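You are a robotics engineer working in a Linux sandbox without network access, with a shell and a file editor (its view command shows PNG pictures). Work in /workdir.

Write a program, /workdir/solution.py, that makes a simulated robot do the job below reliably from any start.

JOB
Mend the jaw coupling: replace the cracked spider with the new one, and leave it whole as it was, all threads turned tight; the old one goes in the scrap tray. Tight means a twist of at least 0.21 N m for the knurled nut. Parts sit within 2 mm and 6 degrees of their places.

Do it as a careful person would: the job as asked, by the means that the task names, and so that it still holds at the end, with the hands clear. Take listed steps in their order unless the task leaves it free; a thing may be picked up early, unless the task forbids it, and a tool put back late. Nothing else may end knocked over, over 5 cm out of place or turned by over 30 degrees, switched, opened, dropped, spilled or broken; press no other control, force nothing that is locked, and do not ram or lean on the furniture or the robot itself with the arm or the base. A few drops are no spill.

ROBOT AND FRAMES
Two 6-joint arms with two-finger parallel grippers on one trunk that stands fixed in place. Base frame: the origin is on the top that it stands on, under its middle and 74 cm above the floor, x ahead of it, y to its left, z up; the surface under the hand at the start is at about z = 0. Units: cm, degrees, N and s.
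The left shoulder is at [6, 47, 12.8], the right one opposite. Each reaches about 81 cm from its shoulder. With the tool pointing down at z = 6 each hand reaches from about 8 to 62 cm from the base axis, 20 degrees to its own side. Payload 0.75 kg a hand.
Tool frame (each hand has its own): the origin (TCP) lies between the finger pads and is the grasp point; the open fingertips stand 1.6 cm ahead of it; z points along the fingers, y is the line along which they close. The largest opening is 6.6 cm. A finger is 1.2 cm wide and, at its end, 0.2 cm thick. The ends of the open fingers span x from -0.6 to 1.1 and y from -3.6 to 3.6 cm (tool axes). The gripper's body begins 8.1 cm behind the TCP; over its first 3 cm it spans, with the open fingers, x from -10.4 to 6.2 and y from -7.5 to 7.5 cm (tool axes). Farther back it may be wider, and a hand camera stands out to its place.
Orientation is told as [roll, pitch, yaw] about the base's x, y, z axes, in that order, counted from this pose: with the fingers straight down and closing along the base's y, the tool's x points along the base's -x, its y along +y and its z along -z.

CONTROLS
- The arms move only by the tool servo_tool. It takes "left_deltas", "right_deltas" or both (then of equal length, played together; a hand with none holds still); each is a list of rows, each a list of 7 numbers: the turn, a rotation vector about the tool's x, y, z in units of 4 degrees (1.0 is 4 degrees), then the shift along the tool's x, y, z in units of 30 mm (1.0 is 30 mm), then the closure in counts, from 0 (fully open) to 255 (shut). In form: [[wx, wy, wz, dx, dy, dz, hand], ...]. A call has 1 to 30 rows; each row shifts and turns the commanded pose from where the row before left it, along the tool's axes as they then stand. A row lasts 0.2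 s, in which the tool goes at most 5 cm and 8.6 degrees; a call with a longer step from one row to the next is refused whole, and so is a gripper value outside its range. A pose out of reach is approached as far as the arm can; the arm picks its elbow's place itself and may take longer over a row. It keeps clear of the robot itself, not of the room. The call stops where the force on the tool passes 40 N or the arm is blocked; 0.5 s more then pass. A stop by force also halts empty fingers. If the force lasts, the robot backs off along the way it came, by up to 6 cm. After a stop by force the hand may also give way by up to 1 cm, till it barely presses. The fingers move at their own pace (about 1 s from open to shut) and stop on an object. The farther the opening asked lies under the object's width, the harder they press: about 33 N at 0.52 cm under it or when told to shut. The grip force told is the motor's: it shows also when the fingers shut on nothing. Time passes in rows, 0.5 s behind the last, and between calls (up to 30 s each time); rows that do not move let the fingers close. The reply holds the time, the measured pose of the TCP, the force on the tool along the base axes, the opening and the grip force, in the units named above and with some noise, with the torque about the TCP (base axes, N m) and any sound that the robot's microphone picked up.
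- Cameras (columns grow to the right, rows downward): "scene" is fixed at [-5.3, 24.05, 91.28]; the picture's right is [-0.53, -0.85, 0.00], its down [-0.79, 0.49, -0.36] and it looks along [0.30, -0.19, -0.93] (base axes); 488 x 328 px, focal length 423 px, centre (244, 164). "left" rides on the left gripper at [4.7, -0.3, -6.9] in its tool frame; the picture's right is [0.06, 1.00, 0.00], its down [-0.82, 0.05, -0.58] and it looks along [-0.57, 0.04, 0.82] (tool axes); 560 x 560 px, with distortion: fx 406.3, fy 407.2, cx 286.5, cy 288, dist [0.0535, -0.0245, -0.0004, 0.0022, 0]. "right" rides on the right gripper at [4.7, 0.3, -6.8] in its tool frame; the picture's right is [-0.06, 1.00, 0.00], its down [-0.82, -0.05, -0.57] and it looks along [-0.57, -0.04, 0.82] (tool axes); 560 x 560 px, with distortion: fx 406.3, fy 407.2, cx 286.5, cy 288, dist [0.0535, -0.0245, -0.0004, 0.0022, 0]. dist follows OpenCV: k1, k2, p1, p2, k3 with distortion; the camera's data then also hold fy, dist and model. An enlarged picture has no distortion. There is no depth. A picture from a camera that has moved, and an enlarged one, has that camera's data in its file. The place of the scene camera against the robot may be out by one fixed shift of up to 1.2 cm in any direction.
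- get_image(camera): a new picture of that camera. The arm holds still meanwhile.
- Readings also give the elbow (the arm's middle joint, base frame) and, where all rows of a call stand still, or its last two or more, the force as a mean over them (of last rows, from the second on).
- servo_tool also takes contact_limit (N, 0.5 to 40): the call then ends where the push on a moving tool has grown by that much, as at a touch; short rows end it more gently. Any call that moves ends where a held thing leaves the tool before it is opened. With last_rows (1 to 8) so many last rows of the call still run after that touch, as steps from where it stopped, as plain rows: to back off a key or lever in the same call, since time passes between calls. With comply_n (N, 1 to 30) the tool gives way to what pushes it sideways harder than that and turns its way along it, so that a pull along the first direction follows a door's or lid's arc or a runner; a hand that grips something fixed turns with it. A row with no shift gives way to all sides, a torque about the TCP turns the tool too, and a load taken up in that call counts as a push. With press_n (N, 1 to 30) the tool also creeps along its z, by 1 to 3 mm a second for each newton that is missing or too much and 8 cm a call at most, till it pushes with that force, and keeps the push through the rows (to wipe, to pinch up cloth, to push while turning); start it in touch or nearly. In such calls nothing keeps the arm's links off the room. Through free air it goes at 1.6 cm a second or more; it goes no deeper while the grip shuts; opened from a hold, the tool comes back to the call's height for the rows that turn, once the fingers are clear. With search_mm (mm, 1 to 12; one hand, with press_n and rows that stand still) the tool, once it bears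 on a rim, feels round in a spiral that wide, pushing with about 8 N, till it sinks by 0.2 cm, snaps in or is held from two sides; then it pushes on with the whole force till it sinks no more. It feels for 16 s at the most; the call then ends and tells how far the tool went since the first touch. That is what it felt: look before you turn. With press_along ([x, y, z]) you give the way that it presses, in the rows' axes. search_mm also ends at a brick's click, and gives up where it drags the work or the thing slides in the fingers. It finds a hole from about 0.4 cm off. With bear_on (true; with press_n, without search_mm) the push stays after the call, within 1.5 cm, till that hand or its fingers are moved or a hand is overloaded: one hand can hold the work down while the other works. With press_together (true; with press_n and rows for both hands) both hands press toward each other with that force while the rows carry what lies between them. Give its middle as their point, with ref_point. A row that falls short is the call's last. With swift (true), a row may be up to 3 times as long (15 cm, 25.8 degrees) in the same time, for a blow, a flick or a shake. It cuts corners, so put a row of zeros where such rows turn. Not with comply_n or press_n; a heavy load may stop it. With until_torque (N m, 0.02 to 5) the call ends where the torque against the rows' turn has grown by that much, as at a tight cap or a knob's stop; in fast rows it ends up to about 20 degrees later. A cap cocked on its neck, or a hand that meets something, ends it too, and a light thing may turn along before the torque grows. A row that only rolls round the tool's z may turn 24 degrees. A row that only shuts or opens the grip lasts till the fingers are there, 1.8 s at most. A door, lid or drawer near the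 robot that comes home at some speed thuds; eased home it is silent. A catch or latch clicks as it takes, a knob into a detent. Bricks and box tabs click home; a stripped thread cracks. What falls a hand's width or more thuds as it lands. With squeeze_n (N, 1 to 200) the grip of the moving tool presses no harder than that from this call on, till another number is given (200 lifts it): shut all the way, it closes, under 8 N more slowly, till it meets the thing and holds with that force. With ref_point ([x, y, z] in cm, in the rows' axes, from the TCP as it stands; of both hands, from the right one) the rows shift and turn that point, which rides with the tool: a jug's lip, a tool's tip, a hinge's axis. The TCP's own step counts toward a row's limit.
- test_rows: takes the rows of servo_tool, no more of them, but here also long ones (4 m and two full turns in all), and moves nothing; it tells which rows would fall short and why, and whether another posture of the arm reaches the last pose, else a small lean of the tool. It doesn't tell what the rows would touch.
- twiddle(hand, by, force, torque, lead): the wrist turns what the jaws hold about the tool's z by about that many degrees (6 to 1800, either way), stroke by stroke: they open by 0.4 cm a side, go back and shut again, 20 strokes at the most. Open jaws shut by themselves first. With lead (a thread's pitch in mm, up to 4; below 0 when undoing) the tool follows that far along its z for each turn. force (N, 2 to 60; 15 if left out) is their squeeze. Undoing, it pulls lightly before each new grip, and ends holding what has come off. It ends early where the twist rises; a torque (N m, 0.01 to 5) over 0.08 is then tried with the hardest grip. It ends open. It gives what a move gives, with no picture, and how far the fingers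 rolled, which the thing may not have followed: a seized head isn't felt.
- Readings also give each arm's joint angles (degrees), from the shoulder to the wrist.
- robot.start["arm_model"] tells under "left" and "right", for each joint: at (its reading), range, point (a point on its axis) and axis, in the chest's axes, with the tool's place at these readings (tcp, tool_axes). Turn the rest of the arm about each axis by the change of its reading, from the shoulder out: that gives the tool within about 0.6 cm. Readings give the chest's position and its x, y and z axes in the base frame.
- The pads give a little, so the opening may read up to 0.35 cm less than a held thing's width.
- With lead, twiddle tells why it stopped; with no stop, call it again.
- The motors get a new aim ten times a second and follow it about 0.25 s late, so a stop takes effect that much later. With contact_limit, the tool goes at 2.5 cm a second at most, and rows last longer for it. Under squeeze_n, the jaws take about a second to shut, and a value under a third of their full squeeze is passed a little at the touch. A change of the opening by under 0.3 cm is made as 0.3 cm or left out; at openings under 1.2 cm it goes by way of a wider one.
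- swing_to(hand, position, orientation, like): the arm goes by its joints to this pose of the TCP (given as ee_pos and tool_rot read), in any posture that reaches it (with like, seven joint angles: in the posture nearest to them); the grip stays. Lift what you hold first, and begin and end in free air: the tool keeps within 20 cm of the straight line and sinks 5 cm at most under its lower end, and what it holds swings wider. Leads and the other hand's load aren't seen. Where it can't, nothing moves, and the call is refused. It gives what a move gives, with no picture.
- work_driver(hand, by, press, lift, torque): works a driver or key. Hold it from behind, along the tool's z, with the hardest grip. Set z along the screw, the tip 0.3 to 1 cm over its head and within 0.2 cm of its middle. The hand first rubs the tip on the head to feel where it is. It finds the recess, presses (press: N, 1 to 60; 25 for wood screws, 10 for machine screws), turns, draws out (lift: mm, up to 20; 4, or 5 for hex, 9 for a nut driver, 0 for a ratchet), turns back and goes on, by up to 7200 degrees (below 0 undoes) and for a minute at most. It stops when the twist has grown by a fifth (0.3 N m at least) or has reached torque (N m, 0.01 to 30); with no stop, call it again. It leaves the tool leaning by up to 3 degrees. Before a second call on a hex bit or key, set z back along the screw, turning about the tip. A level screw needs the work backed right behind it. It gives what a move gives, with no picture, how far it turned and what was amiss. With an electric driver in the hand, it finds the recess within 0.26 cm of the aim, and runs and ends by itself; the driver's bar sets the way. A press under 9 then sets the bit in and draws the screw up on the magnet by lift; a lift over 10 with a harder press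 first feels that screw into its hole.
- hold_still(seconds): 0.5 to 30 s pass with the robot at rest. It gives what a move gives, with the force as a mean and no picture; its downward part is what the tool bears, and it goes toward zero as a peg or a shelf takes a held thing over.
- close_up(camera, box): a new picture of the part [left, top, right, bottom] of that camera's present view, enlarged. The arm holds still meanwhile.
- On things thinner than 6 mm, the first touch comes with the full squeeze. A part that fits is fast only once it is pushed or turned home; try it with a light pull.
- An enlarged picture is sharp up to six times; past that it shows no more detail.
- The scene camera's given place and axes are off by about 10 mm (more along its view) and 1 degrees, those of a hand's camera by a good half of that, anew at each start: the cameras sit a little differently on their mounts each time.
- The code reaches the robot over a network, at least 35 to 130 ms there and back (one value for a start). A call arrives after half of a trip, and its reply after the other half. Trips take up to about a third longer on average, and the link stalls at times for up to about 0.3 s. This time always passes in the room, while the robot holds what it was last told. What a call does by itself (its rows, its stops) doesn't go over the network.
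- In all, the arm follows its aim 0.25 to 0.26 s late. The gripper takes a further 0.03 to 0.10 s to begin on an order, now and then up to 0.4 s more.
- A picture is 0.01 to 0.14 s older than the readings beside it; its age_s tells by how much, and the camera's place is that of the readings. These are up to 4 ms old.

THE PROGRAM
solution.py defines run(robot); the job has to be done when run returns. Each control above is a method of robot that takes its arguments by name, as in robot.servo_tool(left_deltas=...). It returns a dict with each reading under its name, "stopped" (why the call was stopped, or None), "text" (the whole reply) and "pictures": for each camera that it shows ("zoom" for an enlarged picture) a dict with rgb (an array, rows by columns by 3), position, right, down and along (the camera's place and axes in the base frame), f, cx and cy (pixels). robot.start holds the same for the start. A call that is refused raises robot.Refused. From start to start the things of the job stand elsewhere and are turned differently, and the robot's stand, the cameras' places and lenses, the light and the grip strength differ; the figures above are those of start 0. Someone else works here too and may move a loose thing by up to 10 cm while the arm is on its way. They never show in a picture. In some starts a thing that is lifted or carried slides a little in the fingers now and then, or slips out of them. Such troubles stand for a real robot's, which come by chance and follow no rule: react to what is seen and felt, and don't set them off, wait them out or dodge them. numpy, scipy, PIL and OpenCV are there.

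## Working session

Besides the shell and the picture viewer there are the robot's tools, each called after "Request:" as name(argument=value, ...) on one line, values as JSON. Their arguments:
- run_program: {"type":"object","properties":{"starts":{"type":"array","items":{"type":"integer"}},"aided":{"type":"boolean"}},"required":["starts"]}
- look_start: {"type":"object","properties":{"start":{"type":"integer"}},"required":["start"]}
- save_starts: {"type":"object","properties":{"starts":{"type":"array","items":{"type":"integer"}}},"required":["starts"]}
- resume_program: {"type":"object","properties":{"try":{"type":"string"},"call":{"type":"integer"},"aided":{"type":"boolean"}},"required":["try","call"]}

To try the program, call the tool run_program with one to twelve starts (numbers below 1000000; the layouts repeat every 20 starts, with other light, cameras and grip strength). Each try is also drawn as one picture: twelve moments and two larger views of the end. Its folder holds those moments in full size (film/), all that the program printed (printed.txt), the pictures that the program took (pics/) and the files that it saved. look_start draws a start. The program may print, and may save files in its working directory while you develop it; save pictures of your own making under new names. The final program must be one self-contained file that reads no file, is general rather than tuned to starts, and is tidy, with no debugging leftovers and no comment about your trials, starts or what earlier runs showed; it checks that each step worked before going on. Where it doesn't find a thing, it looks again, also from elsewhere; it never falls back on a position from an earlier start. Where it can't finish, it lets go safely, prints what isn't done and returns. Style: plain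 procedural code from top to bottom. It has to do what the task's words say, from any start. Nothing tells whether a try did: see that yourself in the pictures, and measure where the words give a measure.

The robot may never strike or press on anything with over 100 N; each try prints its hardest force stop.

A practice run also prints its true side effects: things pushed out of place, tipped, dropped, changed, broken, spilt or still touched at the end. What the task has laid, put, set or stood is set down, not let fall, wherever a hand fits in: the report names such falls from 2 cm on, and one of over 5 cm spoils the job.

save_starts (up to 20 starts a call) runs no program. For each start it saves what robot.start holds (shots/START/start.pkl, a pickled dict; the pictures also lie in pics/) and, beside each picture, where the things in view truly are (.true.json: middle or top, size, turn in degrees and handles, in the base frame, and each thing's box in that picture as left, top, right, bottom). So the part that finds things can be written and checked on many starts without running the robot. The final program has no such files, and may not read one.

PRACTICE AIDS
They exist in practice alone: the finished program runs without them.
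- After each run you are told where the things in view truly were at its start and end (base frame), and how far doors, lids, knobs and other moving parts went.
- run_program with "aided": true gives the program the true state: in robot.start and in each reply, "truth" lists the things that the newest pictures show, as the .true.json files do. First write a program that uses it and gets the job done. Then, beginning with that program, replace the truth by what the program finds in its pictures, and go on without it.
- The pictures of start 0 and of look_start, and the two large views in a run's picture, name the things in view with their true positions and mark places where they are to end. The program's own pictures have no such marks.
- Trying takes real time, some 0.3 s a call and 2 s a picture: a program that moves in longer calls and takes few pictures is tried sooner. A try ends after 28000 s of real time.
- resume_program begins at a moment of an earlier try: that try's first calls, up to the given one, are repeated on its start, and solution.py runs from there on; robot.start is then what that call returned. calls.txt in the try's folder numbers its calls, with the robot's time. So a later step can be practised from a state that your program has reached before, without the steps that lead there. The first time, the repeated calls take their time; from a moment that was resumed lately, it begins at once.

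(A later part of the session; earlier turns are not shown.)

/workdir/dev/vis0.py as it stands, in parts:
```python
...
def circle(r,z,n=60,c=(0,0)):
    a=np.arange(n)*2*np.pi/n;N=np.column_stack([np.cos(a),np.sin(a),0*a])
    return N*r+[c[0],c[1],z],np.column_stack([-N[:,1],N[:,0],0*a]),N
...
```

View /workdir/pics/t.png

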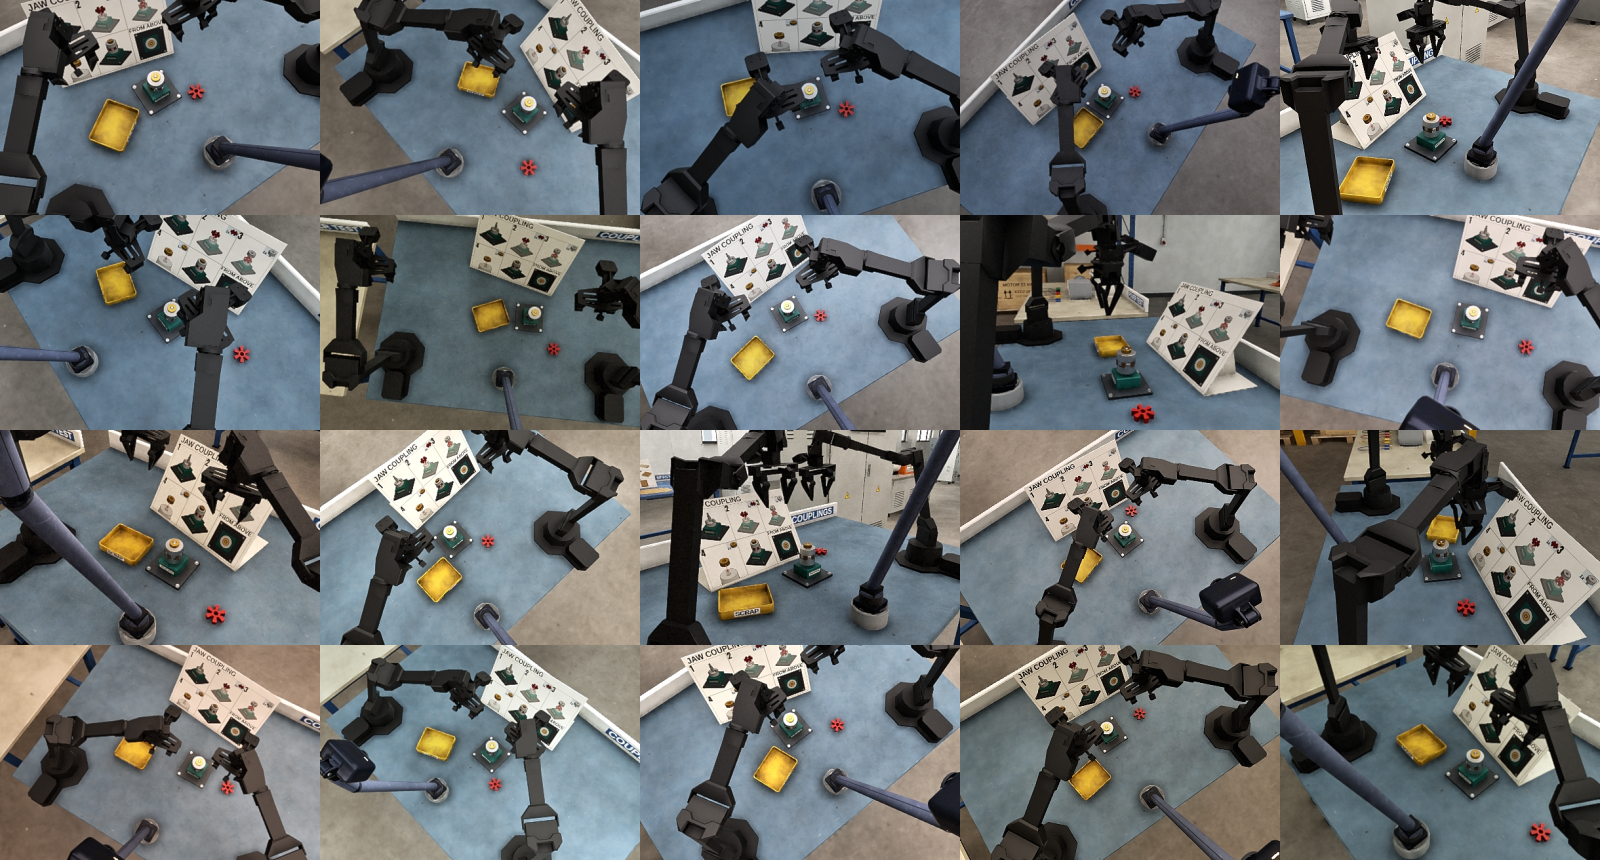

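```bash
cd /workdir; mkdir -p src
cat > src/a_head.py <<'E'
"""Mend a jaw coupling: nut off, hub off, cracked spider to the scrap tray, new spider in,
hub on, nut tight.

Every part is measured in the hand's own camera by fitting its outline to the picture, and
the hand is moved by the difference that is seen. Lengths are in cm, angles in degrees.
A pose is a 4 x 4 matrix; that of a part lies in the middle of its top face.
"""
import cv2
import numpy as np
from scipy.ndimage import map_coordinates
from scipy.spatial.transform import Rotation

E
cat > src/b_geom.py <<'E'

# ---------------------------------------------------------------- poses

def frame(R=np.eye(3), p=(0, 0, 0)):
    M = np.eye(4)
    M[:3, :3], M[:3, 3] = R, p
    return M


def shift(x=0.0, y=0.0, z=0.0):
    return frame(p=(x, y, z))


def turn(axis, angle):
    return frame(Rotation.from_euler(axis, angle, degrees=True).as_matrix())


def inverse(M):
    return frame(M[:3, :3].T, -M[:3, :3].T @ M[:3, 3])


def apply(M, points):
    return np.asarray(points, float) @ M[:3, :3].T + M[:3, 3]


def difference(A, B):
    """The turn (radians) and shift that lead from pose A to pose B, along the base axes."""
    return np.r_[Rotation.from_matrix(B[:3, :3] @ A[:3, :3].T).as_rotvec(), B[:3, 3] - A[:3, 3]]


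def displaced(M, change):
    return frame(Rotation.from_rotvec(change[:3]).as_matrix() @ M[:3, :3], M[:3, 3] + change[3:])


def heading(vector):
    return np.degrees(np.arctan2(vector[1], vector[0]))


def wrap(angle, period=360.0):
    return (angle + period / 2) % period - period / 2


def tilt_of(M):
    return np.degrees(np.arccos(np.clip(M[2, 2], -1, 1)))


def upright(M):
    return shift(*M[:3, 3]) @ turn("z", heading(M[:3, 0]))


def apart(a, b):
    return np.linalg.norm(np.asarray(a)[..., :2] - np.asarray(b)[..., :2], axis=-1)

E
cat > src/c_pics.py <<'E'

# ---------------------------------------------------------------- pictures

def camera_pose(picture):
    u, _, vt = np.linalg.svd(np.column_stack([picture["right"], picture["down"], picture["along"]]))
    return frame(u @ vt, picture["position"])


def colour_balance(picture):
    """Gains that give the table top its usual colour."""
    rgb = cv2.GaussianBlur(picture["rgb"].astype(np.float32) / 255, (0, 0), 2)
    hue, sat, val = cv2.split(cv2.cvtColor(rgb, cv2.COLOR_RGB2HSV))
    table = (hue > 170) & (hue < 230) & (sat > 0.06) & (sat < 0.5) & (val > 0.2)
    if table.mean() < 0.03:
        return np.ones(3, np.float32)
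    return np.float32([0.39, 0.455, 0.5]) / np.median(rgb[table], axis=0)


def make_view(picture, camera, balance):
    rgb = cv2.GaussianBlur(picture["rgb"].astype(np.float32) / 255, (0, 0), 0.7) * balance
    lens = np.array([[picture["f"], 0, picture["cx"] - 0.5],
                     [0, picture.get("fy", picture["f"]), picture["cy"] - 0.5], [0, 0, 1]])
    return dict(rgb=rgb, hsv=cv2.cvtColor(rgb, cv2.COLOR_RGB2HSV), camera=camera, lens=lens,
                dist=np.array(picture.get("dist", np.zeros(5)), float),
                blind=np.zeros(rgb.shape[:2], np.uint8))


def project(view, points):
    P = apply(inverse(view["camera"]), np.atleast_2d(points))
    x, y = np.clip(P[:, :2] / np.maximum(P[:, 2:], 0.1), -5, 5).T
    k1, k2, p1, p2, k3 = view["dist"]
    r2 = np.minimum(x * x + y * y, 1.2)
    scale = 1 + r2 * (k1 + r2 * (k2 + r2 * k3))
    bent = np.column_stack([x * scale + 2 * p1 * x * y + p2 * (r2 + 2 * x * x),
                            y * scale + p1 * (r2 + 2 * y * y) + 2 * p2 * x * y])
    return bent * np.diag(view["lens"])[:2] + view["lens"][:2, 2]


def on_level(view, pixel, z):
    """Where the line of sight through a pixel meets the level z."""
    xy = cv2.undistortPoints(np.array([[pixel]], float), view["lens"], view["dist"])[0, 0]
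    ray, eye = view["camera"][:3, :3] @ np.r_[xy, 1], view["camera"][:3, 3]
    return eye + ray * (z - eye[2]) / min(ray[2], -0.05)


def sample(image, pixels, outside=0):
    return map_coordinates(image, [pixels[..., 1], pixels[..., 0]], order=0, cval=outside)


def coloured(view, colour):
    """The pixels of that colour, leaving out those that the hand hides."""
    hue_range, sat_range, val_range = COLOURS[colour]
    hue, sat, val = cv2.split(view["hsv"])
    return ((((hue - hue_range[0]) % 360 <= hue_range[1] - hue_range[0]) & (view["blind"] == 0)
             & (sat >= sat_range[0]) & (sat <= sat_range[1])
             & (val >= val_range[0]) & (val <= val_range[1]))).astype(np.uint8)


def share(view, colour, points):
    """What share of those points that are in sight has that colour."""
    pixels = project(view, points)
    in_sight = sample(view["blind"], pixels, outside=1) == 0
    return sample(coloured(view, colour), pixels)[in_sight].sum() / max(in_sight.sum(), 0.2 * len(pixels))


def ring(radius, z=0.0, count=48):
    angle = np.linspace(0, 2 * np.pi, count, endpoint=False)
    return np.column_stack([radius * np.cos(angle), radius * np.sin(angle), np.full(count, z)])


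def silhouette(view, M, radius, height):
    points = apply(M, np.vstack([ring(radius), ring(radius, -height)]))
    return cv2.convexHull(project(view, points).round().astype(np.int32))


def without(view, outlines):
    """The same view, blind inside those outlines."""
    blind = np.zeros_like(view["blind"])
    for outline in outlines:
        cv2.fillPoly(blind, [outline], 1)
    return dict(view, blind=view["blind"] | cv2.dilate(blind, np.ones((9, 9), np.uint8)))


# ---------------------------------------------------------------- outlines
# An outline is an array with one row for each point: the point, its tangent, its outward
# normal, and the mix of red, green and blue that is higher inside than outside.

def arc(radius, z, mix, count=60, centre=(0, 0)):
    out = ring(1, 0, count)
    return np.hstack([out * radius + [centre[0], centre[1], z], np.cross([0, 0, 1], out), out,
                      np.tile(mix, (count, 1))])


def line(a, b, out, mix, count):
    a, b = np.array(a, float), np.array(b, float)
    along = np.linspace(0, 1, 2 * count + 1)[1::2, None]
    return np.hstack([a + along * (b - a), np.tile(np.r_[(b - a) / np.linalg.norm(b - a), out, mix], (count, 1))])


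def facing(outline, eye):
    return ((eye - outline[:, :3]) * outline[:, 6:9]).sum(1) > 0


def behind(outline, eye, radius, low, high, norm=2):
    """The points that an upright cylinder (or, by the maximum norm, a block) hides from the eye."""
    part = (np.linspace(low, high, 10)[:, None] - eye[2]) / (outline[:, 2] - eye[2])
    passing = eye[:2] + part[..., None] * (outline[:, :2] - eye[:2])
    return ((part < 0.99) & (np.linalg.norm(passing, norm, axis=2) < radius)).any(0)


def finger_outline(opening):
    pieces = []
    for side in (1, -1):
        for (a, b), out, count in zip(FINGER_EDGES, ([0, -side, 0], [0, -side, 0], [1, 0, 0]), (6, 30, 20)):
            ends = (np.array([a, b]) + [0, opening / 2, 0]) * [1, side, 1]
            pieces.append(line(*ends, out, -BRIGHT, count))
    return np.vstack(pieces)


def fixture_outline(eye, face):
    """Plate, bolts and motor block, and the rim of the hub face that lies open at that height."""
    plate, block = [], []
    for out in ring(1, 0, 4):
        along = np.cross([0, 0, 1], out)
        if eye @ out < PLATE_HALF:
            middle = PLATE_HALF * out + [0, 0, PLATE_TOP]
            plate.append(line(middle - 6 * along, middle + 6 * along, out, -BRIGHT, 24))
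        plate.append(arc(0.59, 1.06, BRIGHT, 12, 5.63 * (out + along)))
        if eye @ out < BLOCK_HALF:
            middle = BLOCK_HALF * out + [0, 0, BLOCK_TOP]
        else:
            middle = BLOCK_HALF * out + [0, 0, PLATE_TOP + 0.1]
        block.append(line(middle - 3 * along, middle + 3 * along, out, GREENISH, 20))
    plate = np.vstack(plate)
    outline = np.vstack([plate[~behind(plate, eye, BLOCK_HALF + 0.15, 1.2, BLOCK_TOP, np.inf)]] + block)
    outline = outline[~behind(outline, eye, 2.95, BLOCK_TOP, face + 1.5)]
    if face in (LOWER_FACE, HUB_SEAT):
        outline = np.vstack([outline, arc(HUB["radius"], face, BRIGHT)])
    return outline[~behind(outline, eye, 1.5 if face == HUB_SEAT else 0.7, face + 0.1, 13.0)]


def part_outline(eye, part):
    """The top face's rim where it stands out, and the hole."""
    hole = arc(part["hole"], 0, -part["mix"], 20)
    if part["legs"] == 0:
        return np.vstack([arc(part["radius"], 0, part["mix"], 90), hole])
    corners = np.vstack([apply(turn("z", 60 * leg), SPIDER_LEG) for leg in range(6)])
    pieces = []
    for a, b in zip(corners, np.roll(corners, -1, axis=0)):
        length = np.linalg.norm(b - a)
        if length > 0.4:
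            pieces.append(line(a, b, np.cross(b - a, [0, 0, 1]) / length, part["mix"], int(5 * length)))
    rim = np.vstack(pieces)
    near = facing(rim, eye)
    foot = rim[near & (np.hypot(rim[:, 0], rim[:, 1]) > 2.3)]
    foot[:, 2] = -part["height"]
    return np.vstack([rim[~near], foot])


# ---------------------------------------------------------------- fitting outlines to pictures

def find_edges(view, points, reach):
    """For outline points in the base frame: the edge pixel near each, the direction across it,
    whether it is in sight and whether an edge was found."""
    pixels = project(view, points[:, :3])
    along = project(view, points[:, :3] + 0.01 * points[:, 3:6]) - pixels
    out = project(view, points[:, :3] + 0.01 * points[:, 6:9]) - pixels
    across = along[:, ::-1] * [1, -1] / (np.linalg.norm(along, axis=1)[:, None] + 1e-9)
    across *= np.where((across * out).sum(1) < 0, -1, 1)[:, None]
    steps = np.arange(-reach - 1.5, reach + 1.6, 0.5)
    scan = (pixels[:, None] + steps[:, None] * across[:, None]).astype(np.float32)
    profile = cv2.remap(view["rgb"], scan, None, cv2.INTER_LINEAR, borderMode=cv2.BORDER_REPLICATE)
    profile = (profile * points[:, None, 9:]).sum(2)
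    fall = (profile[:, :-4] - profile[:, 4:]) * (sample(view["blind"], scan[:, 2:-2], outside=1) == 0)
    row, best = np.arange(len(points)), fall[:, 1:-1].argmax(1) + 1
    before, peak, after = fall[row, best - 1], fall[row, best], fall[row, best + 1]
    offset = steps[2 + best] + np.clip(0.25 * (before - after) / np.minimum(before - 2 * peak + after, -1e-9), -0.5, 0.5)
    in_sight = sample(view["blind"], pixels, outside=1) == 0
    found = in_sight & (peak > 0.016) & (peak >= before) & (peak >= after)
    return pixels + offset[:, None] * across, across, in_sight, found


def fit(sightings, start, doubt, reaches, pivot=(0, 0, 0)):
    """Refine a pose so that outlines lie on the edges of their pictures.

    sightings: pairs of a view and a function that gives the outline as seen from an eye.
    doubt: how far the start may be off in tilt, turn and place. Gives the pose and the share of
    the outline that lies on edges."""
    M = start @ shift(*pivot)
    prior, spread = M, np.r_[np.radians([doubt[0], doubt[0], doubt[1]]), [doubt[2]] * 3]
    for reach in reaches:
        matches, in_sight = [], 0
        for view, outline_from in sightings:
            outline = outline_from(apply(inverse(M), view["camera"][:3, 3]) + pivot)
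            local = outline[:, :3] - pivot
            placed = np.hstack([apply(M, local), outline[:, 3:6] @ M[:3, :3].T,
                                outline[:, 6:9] @ M[:3, :3].T, outline[:, 9:]])
            edges, across, seen, found = find_edges(view, placed, reach)
            matches.append((view, local[found], edges[found], across[found]))
            in_sight += seen.sum()

        def misses(pose):
            return np.concatenate([((project(view, apply(pose, local)) - edges) * across).sum(1)
                                   for view, local, edges, across in matches])

        miss = misses(M)
        if len(miss) < 20:
            return start, 0.0
        slope = np.column_stack([(misses(displaced(M, 1e-4 * e)) - miss) / 1e-4 for e in np.eye(6)])
        change, drift, noise = np.zeros(6), difference(prior, M), 0.5 + 0.35 * reach
        for width in (1.5, 0.8, 0.5, 0.35, 0.35):
            weight = 1 / (1 + ((miss + slope @ change) / (width * reach)) ** 2) ** 2 / noise ** 2
            change = -np.linalg.solve(slope.T * weight @ slope + np.diag(spread ** -2.0),
                                      slope.T * weight @ miss + drift / spread ** 2)
        M = displaced(M, change)
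    return M @ shift(*-np.array(pivot, float)), (np.abs(misses(M)) < 1.2).sum() / max(in_sight, 40)

E
cat > src/a_const.py <<'E'
# Mixes of red, green and blue that show an edge, and ranges of hue, saturation and value.
BRIGHT = np.array([1, 1, 1]) / 3
GREENISH = np.array([-1.0, 1.0, 0.0])
REDDISH = np.array([1.0, -1.0, 0.0])
WARM = np.array([1.0, 0.0, -1.0])
COLOURS = {
    "table": ((188, 224), (0.1, 0.45), (0.25, 0.85)),
    "white": ((0, 360), (0.0, 0.24), (0.58, 9.0)),
    "green": ((150, 186), (0.42, 1.0), (0.1, 0.7)),
    "yellow": ((34, 56), (0.5, 1.0), (0.25, 9.0)),
    "brown": ((14, 34), (0.45, 1.0), (0.08, 0.55)),
    "red": ((-14, 13), (0.45, 1.0), (0.15, 9.0)),
}

# The fixture, from the middle of its foot.
PLATE_HALF, PLATE_TOP = 6.57, 0.8
BLOCK_HALF, BLOCK_TOP = 3.6, 4.29
LOWER_FACE, SPIDER_SEAT, HUB_SEAT, NUT_SEAT, STUD_TOP = 7.4, 8.9, 11.1, 12.3, 12.6
PITCH = 0.125

# The parts.
SPIDER_LEG = [(1.15, -0.32, 0), (2.62, -0.62, 0), (2.82, -0.46, 0), (2.82, 0.46, 0), (2.62, 0.62, 0), (1.15, 0.32, 0)]
NUT = dict(name="nut", colour="yellow", mix=WARM, radius=1.44, hole=0.5, height=1.2, legs=0)
HUB = dict(name="hub", colour="white", mix=BRIGHT, radius=2.65, hole=0.62, height=3.45, legs=0)
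OLD = dict(name="cracked spider", colour="brown", mix=WARM, radius=2.82, hole=0.68, height=1.5, legs=6)
NEW = dict(name="new spider", colour="red", mix=REDDISH, radius=2.82, hole=0.68, height=1.5, legs=6)

# The tip, inner and outer edge of a shut finger as its camera sees them, in the tool's frame.
FINGER_EDGES = [((0.72, 0, 1.606), (-0.03, 0, 1.606)),
                ((-0.362, 0.055, 1.0), (-2.397, 0.62, -4.5)),
                ((0.957, 0.462, 1.0), (1.441, 1.574, -1.5))]

E
cat > dev/t1.py <<'E'
import pickle,time
for f in ('a_head','a_const','b_geom','c_pics'): exec(open(f'/workdir/src/{f}.py').read())
def rot_of(rpy): return Rotation.from_euler('xyz',rpy,degrees=True).as_matrix()@np.diag([-1.,1,-1])
def tool_of(r,h): return frame(rot_of(r[h+'_tool_rot']),r[h+'_ee_pos'])
def draw(view,M,outline_from,im=None,col=(255,0,255)):
    if im is None: im=(np.clip(view['rgb'],0,1)**0.8*255).astype(np.uint8).copy()
    o=outline_from(apply(inverse(M),view['camera'][:3,3]));uv=project(view,apply(M,o[:,:3]))
    for p,b in zip(uv,sample(view['blind'],uv,1)):
        if not b: cv2.circle(im,tuple(int(round(x)) for x in p),1,col,-1)
    return im
def show(ims,cols,size):
    ims=[cv2.resize(i,(size,size*i.shape[0]//i.shape[1]),interpolation=cv2.INTER_AREA) for i in ims]
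    H=max(i.shape[0] for i in ims);ims=[np.vstack([i,np.zeros((H-i.shape[0],size,3),np.uint8)]) for i in ims]
    while len(ims)%cols: ims.append(ims[0]*0)
    cv2.imwrite('/workdir/pics/t.png',np.vstack([np.hstack(ims[i:i+cols]) for i in range(0,len(ims),cols)])[...,::-1])
np.set_printoptions(suppress=True,linewidth=200)
if __name__=='__main__':
    rec=pickle.load(open('/workdir/runs/006_start6/rec.pkl','rb'))
    _,XT=pickle.load(open('/workdir/dev/fing2.pkl','rb'))
    for sel in ([0],[0,3],[0,5],[3]):
        S=[]
        for i in sel:
            r=rec[i];nom=inverse(tool_of(r['r'],'right'))@camera_pose(r['pic'])
            S.append((make_view(r['pic'],np.eye(4),colour_balance(r['pic'])),lambda eye,w=r['r']['right_opening']:finger_outline(w)))
        t=time.time();M,q=fit(S,inverse(nom),(3,3,1.0),(70,40,15,6,3,2));d=difference(XT,inverse(M));print(sel,q,np.degrees(d[:3]).round(2),d[3:].round(3),time.time()-t)
    for n in range(20):
        s=pickle.load(open(f'/workdir/shots/{n}/start.pkl','rb'));o=[]
        for h in ('left','right'):
            pic=s['pictures'][h];nom=inverse(tool_of(s,h))@camera_pose(pic)
            M,q=fit([(make_view(pic,np.eye(4),colour_balance(pic)),lambda eye:finger_outline(6.6))],inverse(nom),(3,3,1.0),(70,40,15,6,3,2));d=difference(nom,inverse(M))
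            o+=[round(q,2),np.degrees(d[:3]).round(1),d[3:].round(2)]
        print(n,*o)
E
python dev/t1.py
```

```text
[0] 1.0 [ 0.02 -0.01  0.01] [ 0.     0.006 -0.002] 0.012494802474975586
[0, 3] 1.0 [-0.01 -0.01 -0.  ] [ 0.003 -0.    -0.003] 0.02137017250061035
[0, 5] 1.0 [-0.02 -0.   -0.03] [-0.001 -0.007  0.   ] 0.020854711532592773
[3] 1.0 [0.07 0.05 0.14] [ 0.001  0.024 -0.02 ] 0.011846542358398438
0 0.89 [-1.6  0.  -4.8] [ 0.12 -0.59  0.1 ] 0.99 [ 0.6 -0.1  0.1] [-0.56 -0.1  -0.5 ]
1 1.0 [-0.3  0.  -0.4] [-0.41  0.55 -0.03] 0.97 [ 0.4 -0.  -0.6] [0.02 0.69 0.24]
2 1.0 [-0.4  0.3 -0. ] [-0.1  -0.04  0.39] 0.96 [-0.6  0.1 -0.5] [-0.81 -0.28  0.49]
3 0.92 [-0.8  0.2 -0.3] [ 0.11 -0.4  -1.17] 0.96 [0.6 0.3 0.5] [ 0.52 -0.84  0.14]
4 0.96 [-0.6  0.2  0.1] [0.14 0.58 0.89] 0.96 [ 0.6  0.4 -0.3] [ 0.3   0.28 -0.04]
5 0.99 [-0.  -0.1 -0.6] [ 0.53  0.39 -0.02] 0.98 [0.2 0.1 0.3] [ 0.21  0.37 -0.89]
6 0.97 [ 0.3 -0.1 -0.2] [ 0.4  -0.16 -1.25] 0.97 [-0.5  0.7 -0.4] [ 0.27  0.18 -0.57]
7 0.99 [-0.2  0.9 -0.2] [ 0.22 -0.19  0.15] 0.98 [ 0.4  0.1 -0. ] [-0.61 -0.09  0.14]
8 0.97 [-0.5  0.6  0.1] [-1.06  0.07  0.81] 0.97 [ 0.3 -0.2  0. ] [ 0.38  0.03 -0.67]
9 0.99 [0.  0.3 0.2] [ 0.85  0.19 -0.4 ] 0.96 [ 0.6  0.6 -0.4] [-0.17 -0.03 -1.32]
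10 0.96 [-0.2 -0.1  0.5] [-0.58  0.43  0.28] 0.87 [ 0.1 -0.2  0.2] [ 0.12 -0.18  0.69]
11 1.0 [0.3 0.6 0.3] [-0.36  0.17  0.36] 0.98 [ 0.3 -0.1  0.4] [ 0.2   0.01 -0.46]
12 1.0 [-0.   0.9 -0.1] [-0.47 -0.03  1.27] 0.97 [ 0.7 -0.2 -0.1] [-0.48 -0.63 -0.07]
13 1.0 [-0.  -0.8 -0.9] [-0.4  -0.19  0.21] 0.97 [-0.7  0.1  0.1] [-0.12  0.36 -0.12]
14 1.0 [-0.4 -0.1 -0.1] [ 0.98 -0.77 -0.52] 0.95 [0.  0.7 0.8] [ 0.07  0.27 -0.34]
15 0.98 [-0.   0.4  0.1] [-0.1  -0.05 -0.64] 0.99 [0.4 1.  0.4] [ 0.2   0.22 -0.11]
16 0.98 [-0.6  0.1 -0.1] [ 0.18  0.1  -0.13] 0.61 [1.  0.6 3.6] [ 0.02  0.41 -1.04]
17 1.0 [-0.4  0.9 -0.4] [-0.56  0.35  0.39] 0.91 [-0.6  0.8 -0.6] [ 0.6   0.22 -0.07]
18 0.99 [-0.4  0.2 -0.2] [ 1.18 -0.65  0.18] 0.96 [-0.3  0.3  0.2] [-0.04  0.49  0.25]
19 0.92 [-0.1 -0.2 -0.4] [ 0.22  0.28 -0.06] 0.98 [ 0.5  0.5 -0.3] [-0.46  0.32  0.73]
```

```bash
cd /workdir; cat > dev/t2.py <<'E'
exec(open('/workdir/dev/t1.py').read().split("if __name__")[0])
def finger_cover(view,tool,opening):
    outlines=[]
    for side in (1,-1):
        (_,_),inner,outer=[project(view,apply(tool,(np.array(e)+[0,opening/2,0])*[1,side,1])) for e in FINGER_EDGES]
        tip=project(view,apply(tool,np.array([[0.87,opening/2,1.6],[-0.16,opening/2,1.6]])*[1,side,1]))
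        pts=[tip[0],tip[1],inner[0]+3*(inner[1]-inner[0]),[280+side*900,1000],outer[0]+5*(outer[1]-outer[0]),outer[0]]
        outlines.append(np.round(pts).astype(np.int32))
    return outlines
r9=pickle.load(open('/workdir/runs/009_start6/rec.pkl','rb'));r10=pickle.load(open('/workdir/runs/010_start6/rec.pkl','rb'))
r6=pickle.load(open('/workdir/runs/006_start6/rec.pkl','rb'))
_,XT=pickle.load(open('/workdir/dev/fing2.pkl','rb'));E=pickle.load(open('/workdir/dev/E6.pkl','rb'))
bal=colour_balance(r6[0]['pic']);C0=shift(29,-10,0)
def V(r):
    tool=E@tool_of(r['r'],'right');v=make_view(r['pic'],tool@XT,bal);v['tool']=tool
    return without(v,finger_cover(v,tool,r['r']['right_opening']))
def fmt(M): return str(M[:3,3].round(2))+str(np.degrees(Rotation.from_matrix(M[:3,:3]).as_rotvec()).round(1))
ims=[]
for r,face,part,held in ((r6[9],HUB_SEAT,NUT,0),(r9[0],HUB_SEAT,NUT,1),(r9[1],HUB_SEAT,NUT,1),(r9[4],HUB_SEAT,HUB,0),(r9[7],HUB_SEAT,HUB,1),(r9[8],SPIDER_SEAT,HUB,1),(r10[2],SPIDER_SEAT,OLD,0),(r10[5],SPIDER_SEAT,OLD,0),(r10[7],LOWER_FACE,OLD,1),(r10[9],LOWER_FACE,None,0),(r9[3],None,NUT,0),(r10[0],None,HUB,0)):
    v=V(r);im=None;out=[r['tag']];vf=v
    if part:
        tr=[t for t in r['truth'] if t['name'].split()[-1]==part['name'].split()[-1] and 'new' not in t['name']]
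        if tr: st=shift(*tr[0]['centre'])@shift(z=part['height']/2)
        if held: st=shift(*v['tool'][:3,3])@shift(z=-0.5)
        f=lambda eye:part_outline(eye,part)
        M,q=max((fit([(v,f)],st@turn('z',a),(4,10,1),(20,10,5,2.5,2)) for a in (0,15,30,45)),key=lambda x:x[1]);im=draw(v,M,f,col=(0,255,0))
        out+=[part['name'],fmt(M),round(q,2),'true',tr and (tr[0]['centre'],tr[0]['yaw'],tr[0]['tilt']),'in tool',apply(inverse(v['tool']),M[:3,3]).round(2)]
        if held: vf=without(v,[silhouette(v,M,part['radius'],part['height'])])
    if face:
        f=lambda eye:fixture_outline(eye,face)
        M,q=fit([(vf,f)],C0,(2,2,.6),(20,10,5,2.5,2),(0,0,11));im=draw(vf,M,f,im)
        out+=['| fix',fmt(M@shift(z=12.6)),round(q,2)]
    print(*out);ims.append(im)
show(ims,4,400)
E
python dev/t2.py
```

```text
Traceback (most recent call last):
  File "/workdir/dev/t2.py", line 22, in <module>
    tr=[t for t in r['truth'] if t['name'].split()[-1]==part['name'].split()[-1] and 'new' not in t['name']]
                   ~^^^^^^^^^
TypeError: 'NoneType' object is not iterable
```

View /workdir/pics/t.png

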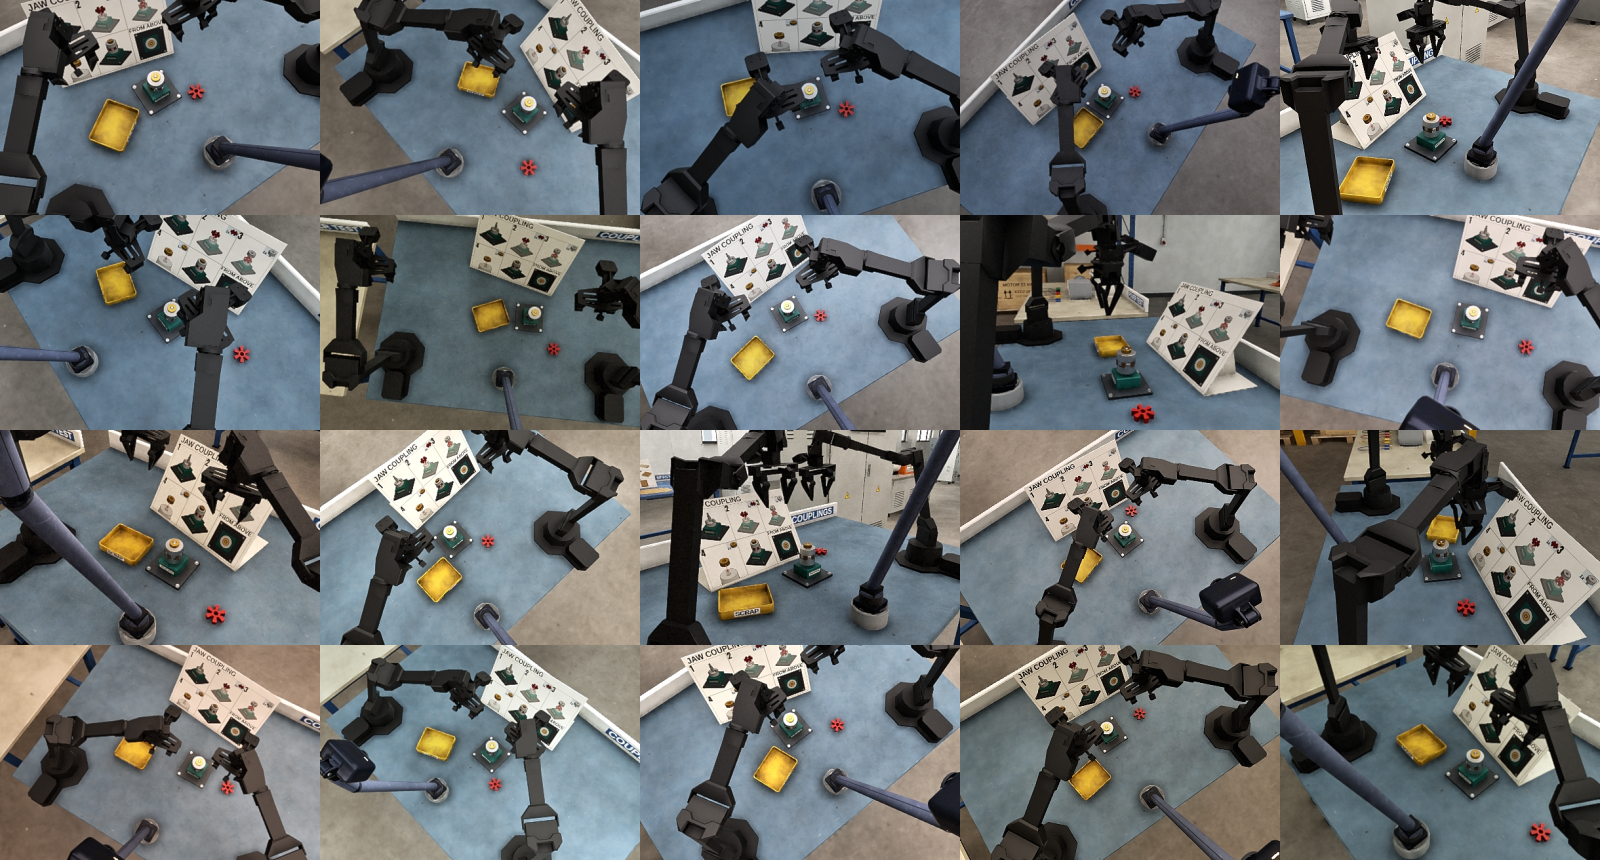

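```bash
cd /workdir; rm pics/t.png; sed -i "s/for t in r\['truth'\] if/for t in r['truth'] or [dict(name='knurled nut',centre=[29,-10,11.7],yaw=0,tilt=0)] if/" dev/t2.py; python dev/t2.py
```

```text
view nut [ 29.13 -10.2   12.32][ 0.  -0.3 -0. ] 0.83 true ([29, -10, 11.7], 0, 0) in tool [-4.34 -0.7   7.22] | fix [ 29.08 -10.2   12.65][-0.1 -0.4 -1.4] 0.99
grip nut nut [28.91 -9.95 13.2 ][-0.5 -0.6  0. ] 0.8 true ([29.0, -10.0, 12.4], 123.0, 0) in tool [0.06 0.02 0.36] | fix [28.93 -9.95 12.61][-0.2 -1.2 -1.1] 0.93
nut up nut [ 28.79 -10.25  14.83][-1.6 -0.  15. ] 0.78 true ([28.8, -10.3, 14.1], 123.0, 2) in tool [0.03 0.02 0.4 ] | fix [ 28.95 -10.01  12.57][-0.3 -1.2 -1.1] 0.88
no nut hub [ 28.98 -10.05  11.21][ 0.  -1.4 30. ] 0.79 true ([29.0, -10.0, 9.4], -90.0, 0) in tool [ 0.12 -0.1   4.93] | fix [ 28.96 -10.04  12.68][-0.2 -1.2 -1.4] 0.88
grip hub hub [28.84 -9.9   9.64][-1.6 -6.5 -0.6] 0.33 true ([29.0, -10.0, 9.4], -85.0, 0) in tool [-0.12  0.03  1.14] | fix [29.13 -9.91 12.61][-0.1 -0.3 -1. ] 0.88
hub up hub [ 28.86 -10.42  14.15][-1.7 -1.1 15. ] 0.26 true ([28.9, -10.4, 14.3], -85.0, 2) in tool [-0.17  0.04  1.46] | fix [ 29.21 -10.05  12.58][-0.1 -0.2 -1.2] 0.84
spider cracked spider [28.96 -9.97  8.98][-0.2 -0.  -1. ] 0.85 true ([28.9, -9.9, 8.2], -90.0, 0) in tool [0.05 0.11 7.1 ] | fix [ 29.4  -10.05  12.55][-0.2  1.  -1.4] 0.83
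at sp cracked spider [28.87 -9.75  8.98][-0.2  0.1 -0.7] 0.68 true ([28.9, -9.9, 8.2], -90.0, 0) in tool [-0.01  0.25  0.37] | fix [29.11 -9.84 12.6 ][ 0.   0.2 -1.1] 0.77
sp up cracked spider [ 29.19 -10.37  14.53][-0.8  1.5  0.9] 0.97 true ([29.1, -10.4, 13.7], -88.0, 2) in tool [-0.09 -0.01  0.41] | fix [ 28.89 -10.02  12.64][ 0.1 -1.1 -1. ] 0.82
bare | fix [28.9  -9.9  12.56][-0.2 -0.2 -1.2] 0.74
nut table nut [ 36.06 -21.71   0.81][-0.3 -1.1 15. ] 0.8 true ([36.5, -22.0, 0.6], 121.0, 0) in tool [-0.37  0.35  3.6 ]
hub table hub [ 27.36 -24.19   3.11][-0.4 -1.4 30. ] 0.85 true ([27.7, -24.4, 1.7], -87.0, 0) in tool [-0.73  0.42  3.28]
```

View /workdir/pics/t.png

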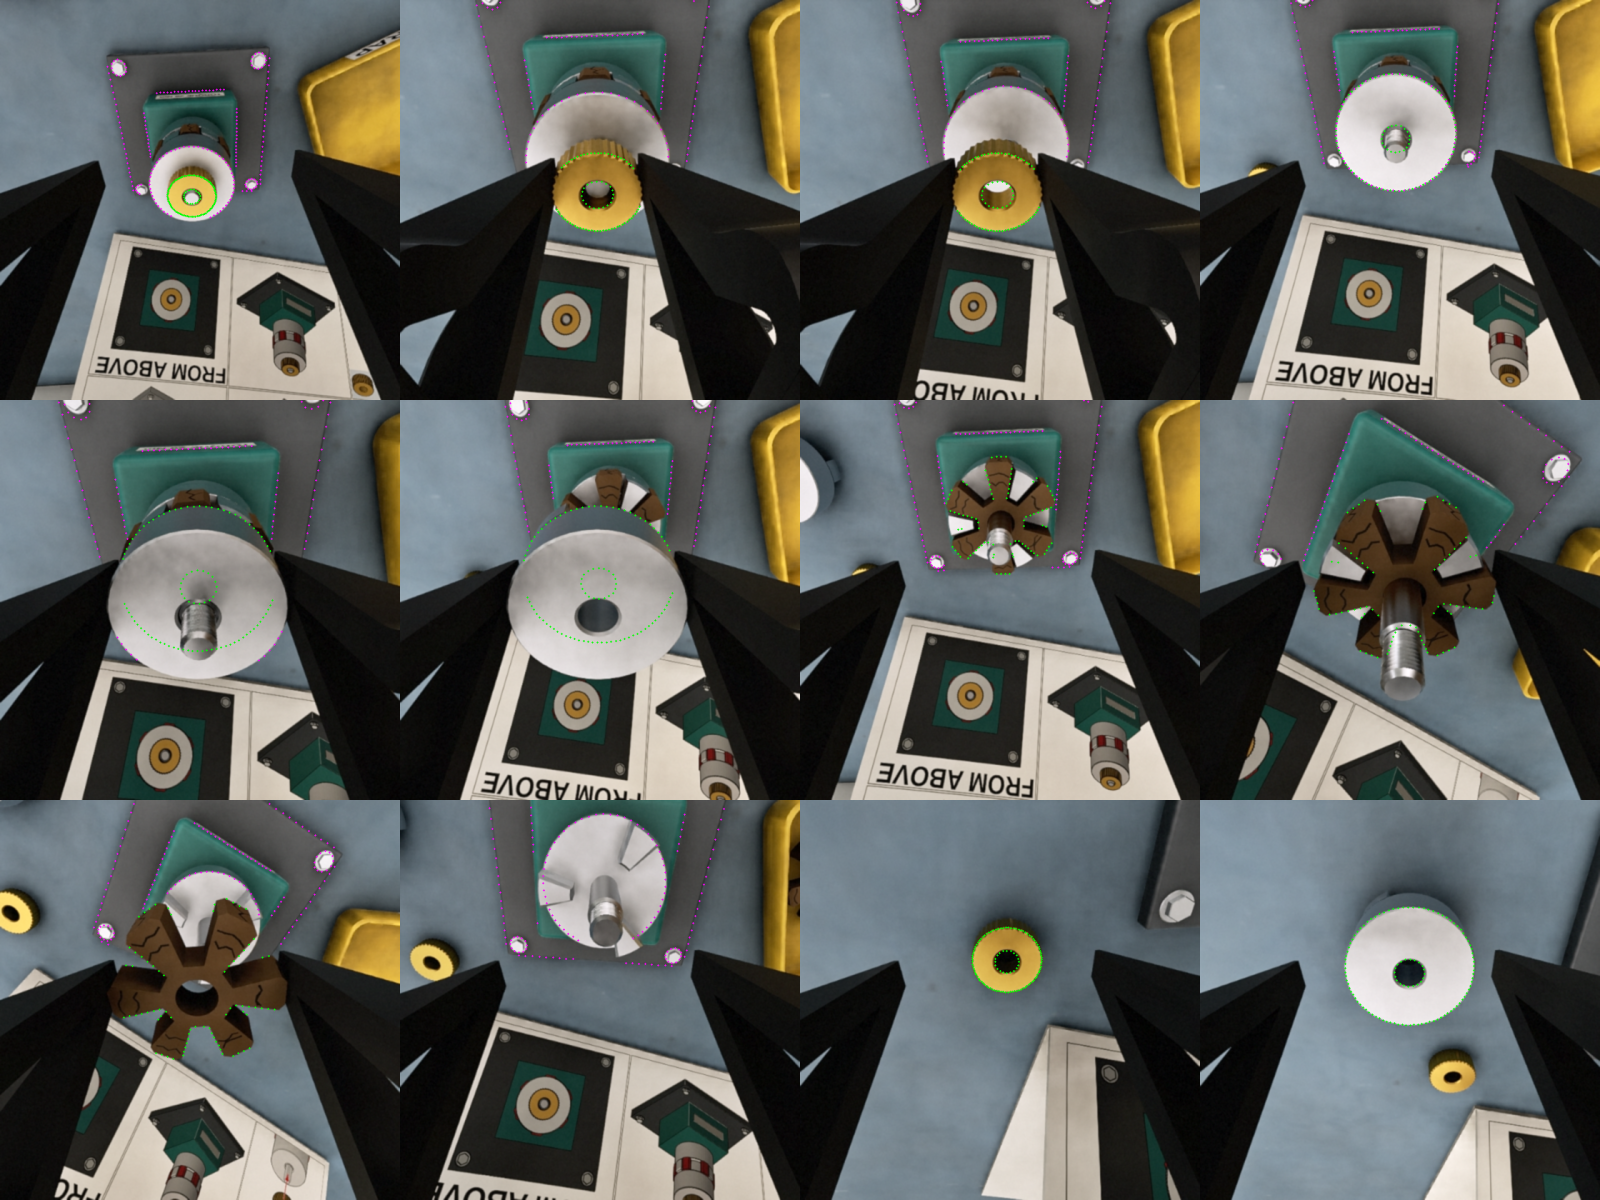

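```bash
cd /workdir; python - <<'E'
import pickle,json,glob,numpy as np
np.set_printoptions(suppress=True,linewidth=200)
for n in range(20):
    s=pickle.load(open(f'shots/{n}/start.pkl','rb'));tr={}
    for f in glob.glob(f'shots/{n}/**/*.true.json',recursive=True):
        j=json.load(open(f))
        for t in (j if isinstance(j,list) else j['things']): tr[t['name']]=t
    if n==0: print([k for k in s]);print(s['arm_model']['right'])
    L=tr['leaflet'];a=np.radians(L['yaw']);u=np.array([np.cos(a),np.sin(a)]);v=np.array([-u[1],u[0]]);v*=np.sign(v[0])
    c=np.array(L['centre'][:2]);e=[(c-9.65*v+k*21*u).round().tolist() for k in(-1,1)]
    def d(p):
        q=np.array(p[:2])-c;return round(float(np.hypot(max(abs(q@u)-21,0),max(abs(q@v)-9.65,0))),1)
    print(n,s['chest position'],s['arm_model']['right']['point'][1],'fix',tr['knurled nut']['centre'][:2],'sp',tr['new spider']['centre'][:2],d(tr['new spider']['centre']),'tray',tr['scrap tray']['centre'][:2],tr['scrap tray']['size'],d(tr['scrap tray']['centre']),'leaf',e)
E
```

```text
['stopped', 'text', 'time', 'left_ee_pos', 'left_tool_rot', 'left_ft_force', 'left_torque', 'left_opening', 'left_finger_force', 'left_joint angles', 'left_elbow', 'right_ee_pos', 'right_tool_rot', 'right_ft_force', 'right_torque', 'right_opening', 'right_finger_force', 'right_joint angles', 'right_elbow', 'chest position', 'chest axes', 'pictures', 'arm_model']
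{'at': [61.73, 28.67, 0.0, 39.03, 0.08, 113.54, 61.23], 'range': [[-175.0, 175.0], [-104.0, 70.0], [0.0, 0.0], [2.0, 178.0], [-175.0, 175.0], [-105.0, 126.0], [-175.0, 175.0]], 'point': [[6.0, -47.0, -4.8], [6.0, -47.0, 0.0], [6.0, -47.0, 0.0], [15.29, -29.72, 23.47], [24.06, -13.43, 31.06], [28.44, -5.28, 34.85], [28.32, -5.47, 24.38]], 'axis': [[0.0, 0.0, 1.0], [-0.8807, 0.4737, 0.0], [0.0, 0.0, 0.0], [-0.8807, 0.4737, 0.0], [0.4382, 0.8148, 0.3795], [-0.881, 0.4732, 0.0013], [-0.0113, -0.0184, -0.9998]], 'slides': [False, False, False, False, False, False, False], 'tcp': [28.22, -5.64, 14.88], 'tool_axes': [[-0.9999, -0.0084, 0.0107], [-0.0086, 0.9998, -0.0183], [-0.0105, -0.0184, -0.9998]]}
0 [-0.01, 0.01, 12.8] [6.0, -47.0, 0.0] fix [29.0, 5.0] sp [21.5, -6.6] 17.5 tray [25.7, 23.2] [15.0, 12.0, 3.0] 20.1 leaf [[48.0, 32.0], [39.0, -9.0]]
1 [-0.0, 0.0, 12.81] [6.0, -47.0, 0.0] fix [34.0, -5.0] sp [19.8, -20.6] 21.7 tray [30.7, 17.1] [15.0, 12.0, 3.0] 22.5 leaf [[54.0, 17.0], [41.0, -23.0]]
2 [0.0, 0.02, 12.8] [6.0, -47.0, 0.0] fix [34.0, -5.0] sp [25.8, -16.7] 23.0 tray [41.2, 16.7] [15.0, 12.0, 3.0] 17.4 leaf [[55.0, 7.0], [45.0, -34.0]]
3 [-0.01, 0.0, 12.8] [6.0, -47.0, 0.0] fix [29.0, 0.0] sp [20.4, -11.6] 20.4 tray [29.2, 16.4] [15.0, 12.0, 3.0] 16.6 leaf [[48.0, 28.0], [41.0, -14.0]]
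4 [-0.01, -0.0, 12.81] [6.0, -47.0, 0.0] fix [19.0, 0.0] sp [22.8, -13.6] 16.3 tray [23.3, 24.4] [15.0, 12.0, 3.0] 14.8 leaf [[35.0, 16.0], [41.0, -26.0]]
5 [-0.0, 0.01, 12.81] [6.0, -47.0, 0.0] fix [34.0, -5.0] sp [46.4, -29.9] 15.0 tray [25.8, 18.9] [15.0, 12.0, 3.0] 16.4 leaf [[42.0, 22.0], [56.0, -18.0]]
6 [-0.01, -0.0, 12.79] [6.0, -47.0, 0.0] fix [29.0, -10.0] sp [15.5, -22.0] 25.2 tray [27.8, 8.1] [15.0, 12.0, 3.0] 19.7 leaf [[52.0, 21.0], [41.0, -20.0]]
7 [0.02, 0.01, 12.82] [6.0, -47.0, 0.0] fix [34.0, -5.0] sp [26.0, -16.6] 24.8 tray [24.4, 17.9] [15.0, 12.0, 3.0] 23.2 leaf [[47.0, 11.0], [53.0, -30.0]]
8 [0.02, 0.01, 12.8] [6.0, -47.0, 0.0] fix [34.0, 0.0] sp [34.7, -14.5] 19.7 tray [35.4, 27.8] [15.0, 12.0, 3.0] 16.5 leaf [[52.0, 32.0], [54.0, -10.0]]
9 [-0.02, 0.0, 12.78] [6.0, -47.0, 0.0] fix [24.0, -5.0] sp [18.2, -28.1] 18.8 tray [19.0, 18.8] [15.0, 12.0, 3.0] 25.3 leaf [[41.0, 6.0], [36.0, -36.0]]
10 [0.01, 0.03, 12.8] [6.0, -47.0, 0.0] fix [24.0, 5.0] sp [17.0, -14.8] 17.9 tray [21.7, 22.9] [15.0, 12.0, 3.0] 19.5 leaf [[43.0, 29.0], [35.0, -12.0]]
11 [0.02, -0.0, 12.78] [6.0, -47.0, 0.0] fix [34.0, -10.0] sp [23.1, -21.0] 27.1 tray [23.6, 5.3] [15.0, 12.0, 3.0] 25.2 leaf [[48.0, -0.0], [53.0, -42.0]]
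12 [-0.01, -0.0, 12.8] [6.0, -47.0, 0.0] fix [29.0, -5.0] sp [39.6, -23.2] 7.2 tray [28.2, 21.2] [15.0, 12.0, 3.0] 13.2 leaf [[41.0, 26.0], [42.0, -16.0]]
13 [-0.01, 0.01, 12.81] [6.0, -47.0, 0.0] fix [29.0, -10.0] sp [37.6, -21.3] 6.1 tray [31.8, 11.8] [15.0, 12.0, 3.0] 15.4 leaf [[48.0, 15.0], [43.0, -27.0]]
14 [0.01, 0.02, 12.79] [6.0, -47.0, 0.0] fix [29.0, 0.0] sp [34.0, -18.9] 9.7 tray [33.9, 21.1] [15.0, 12.0, 3.0] 16.5 leaf [[40.0, 6.0], [46.0, -36.0]]
15 [-0.01, 0.01, 12.8] [6.0, -47.0, 0.0] fix [34.0, -5.0] sp [33.3, -20.7] 18.9 tray [27.3, 22.7] [15.0, 12.0, 3.0] 30.4 leaf [[58.0, 23.0], [52.0, -19.0]]
16 [0.01, 0.01, 12.8] [6.0, -47.0, 0.0] fix [29.0, -5.0] sp [20.0, -16.0] 28.7 tray [14.4, 16.5] [15.0, 12.0, 3.0] 30.9 leaf [[45.0, 18.0], [50.0, -23.0]]
17 [-0.02, 0.01, 12.81] [6.0, -47.0, 0.0] fix [29.0, 0.0] sp [18.0, -16.2] 19.6 tray [18.8, 15.6] [15.0, 12.0, 3.0] 27.1 leaf [[49.0, 23.0], [38.0, -18.0]]
18 [-0.0, -0.0, 12.81] [6.0, -47.0, 0.0] fix [34.0, 0.0] sp [34.1, -17.7] 14.9 tray [21.4, 17.7] [15.0, 12.0, 3.0] 28.2 leaf [[50.0, 19.0], [49.0, -23.0]]
19 [-0.01, 0.01, 12.8] [6.0, -47.0, 0.0] fix [29.0, 5.0] sp [29.4, -22.2] 16.9 tray [24.7, 26.6] [15.0, 12.0, 3.0] 20.0 leaf [[47.0, 34.0], [38.0, -8.0]]
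```

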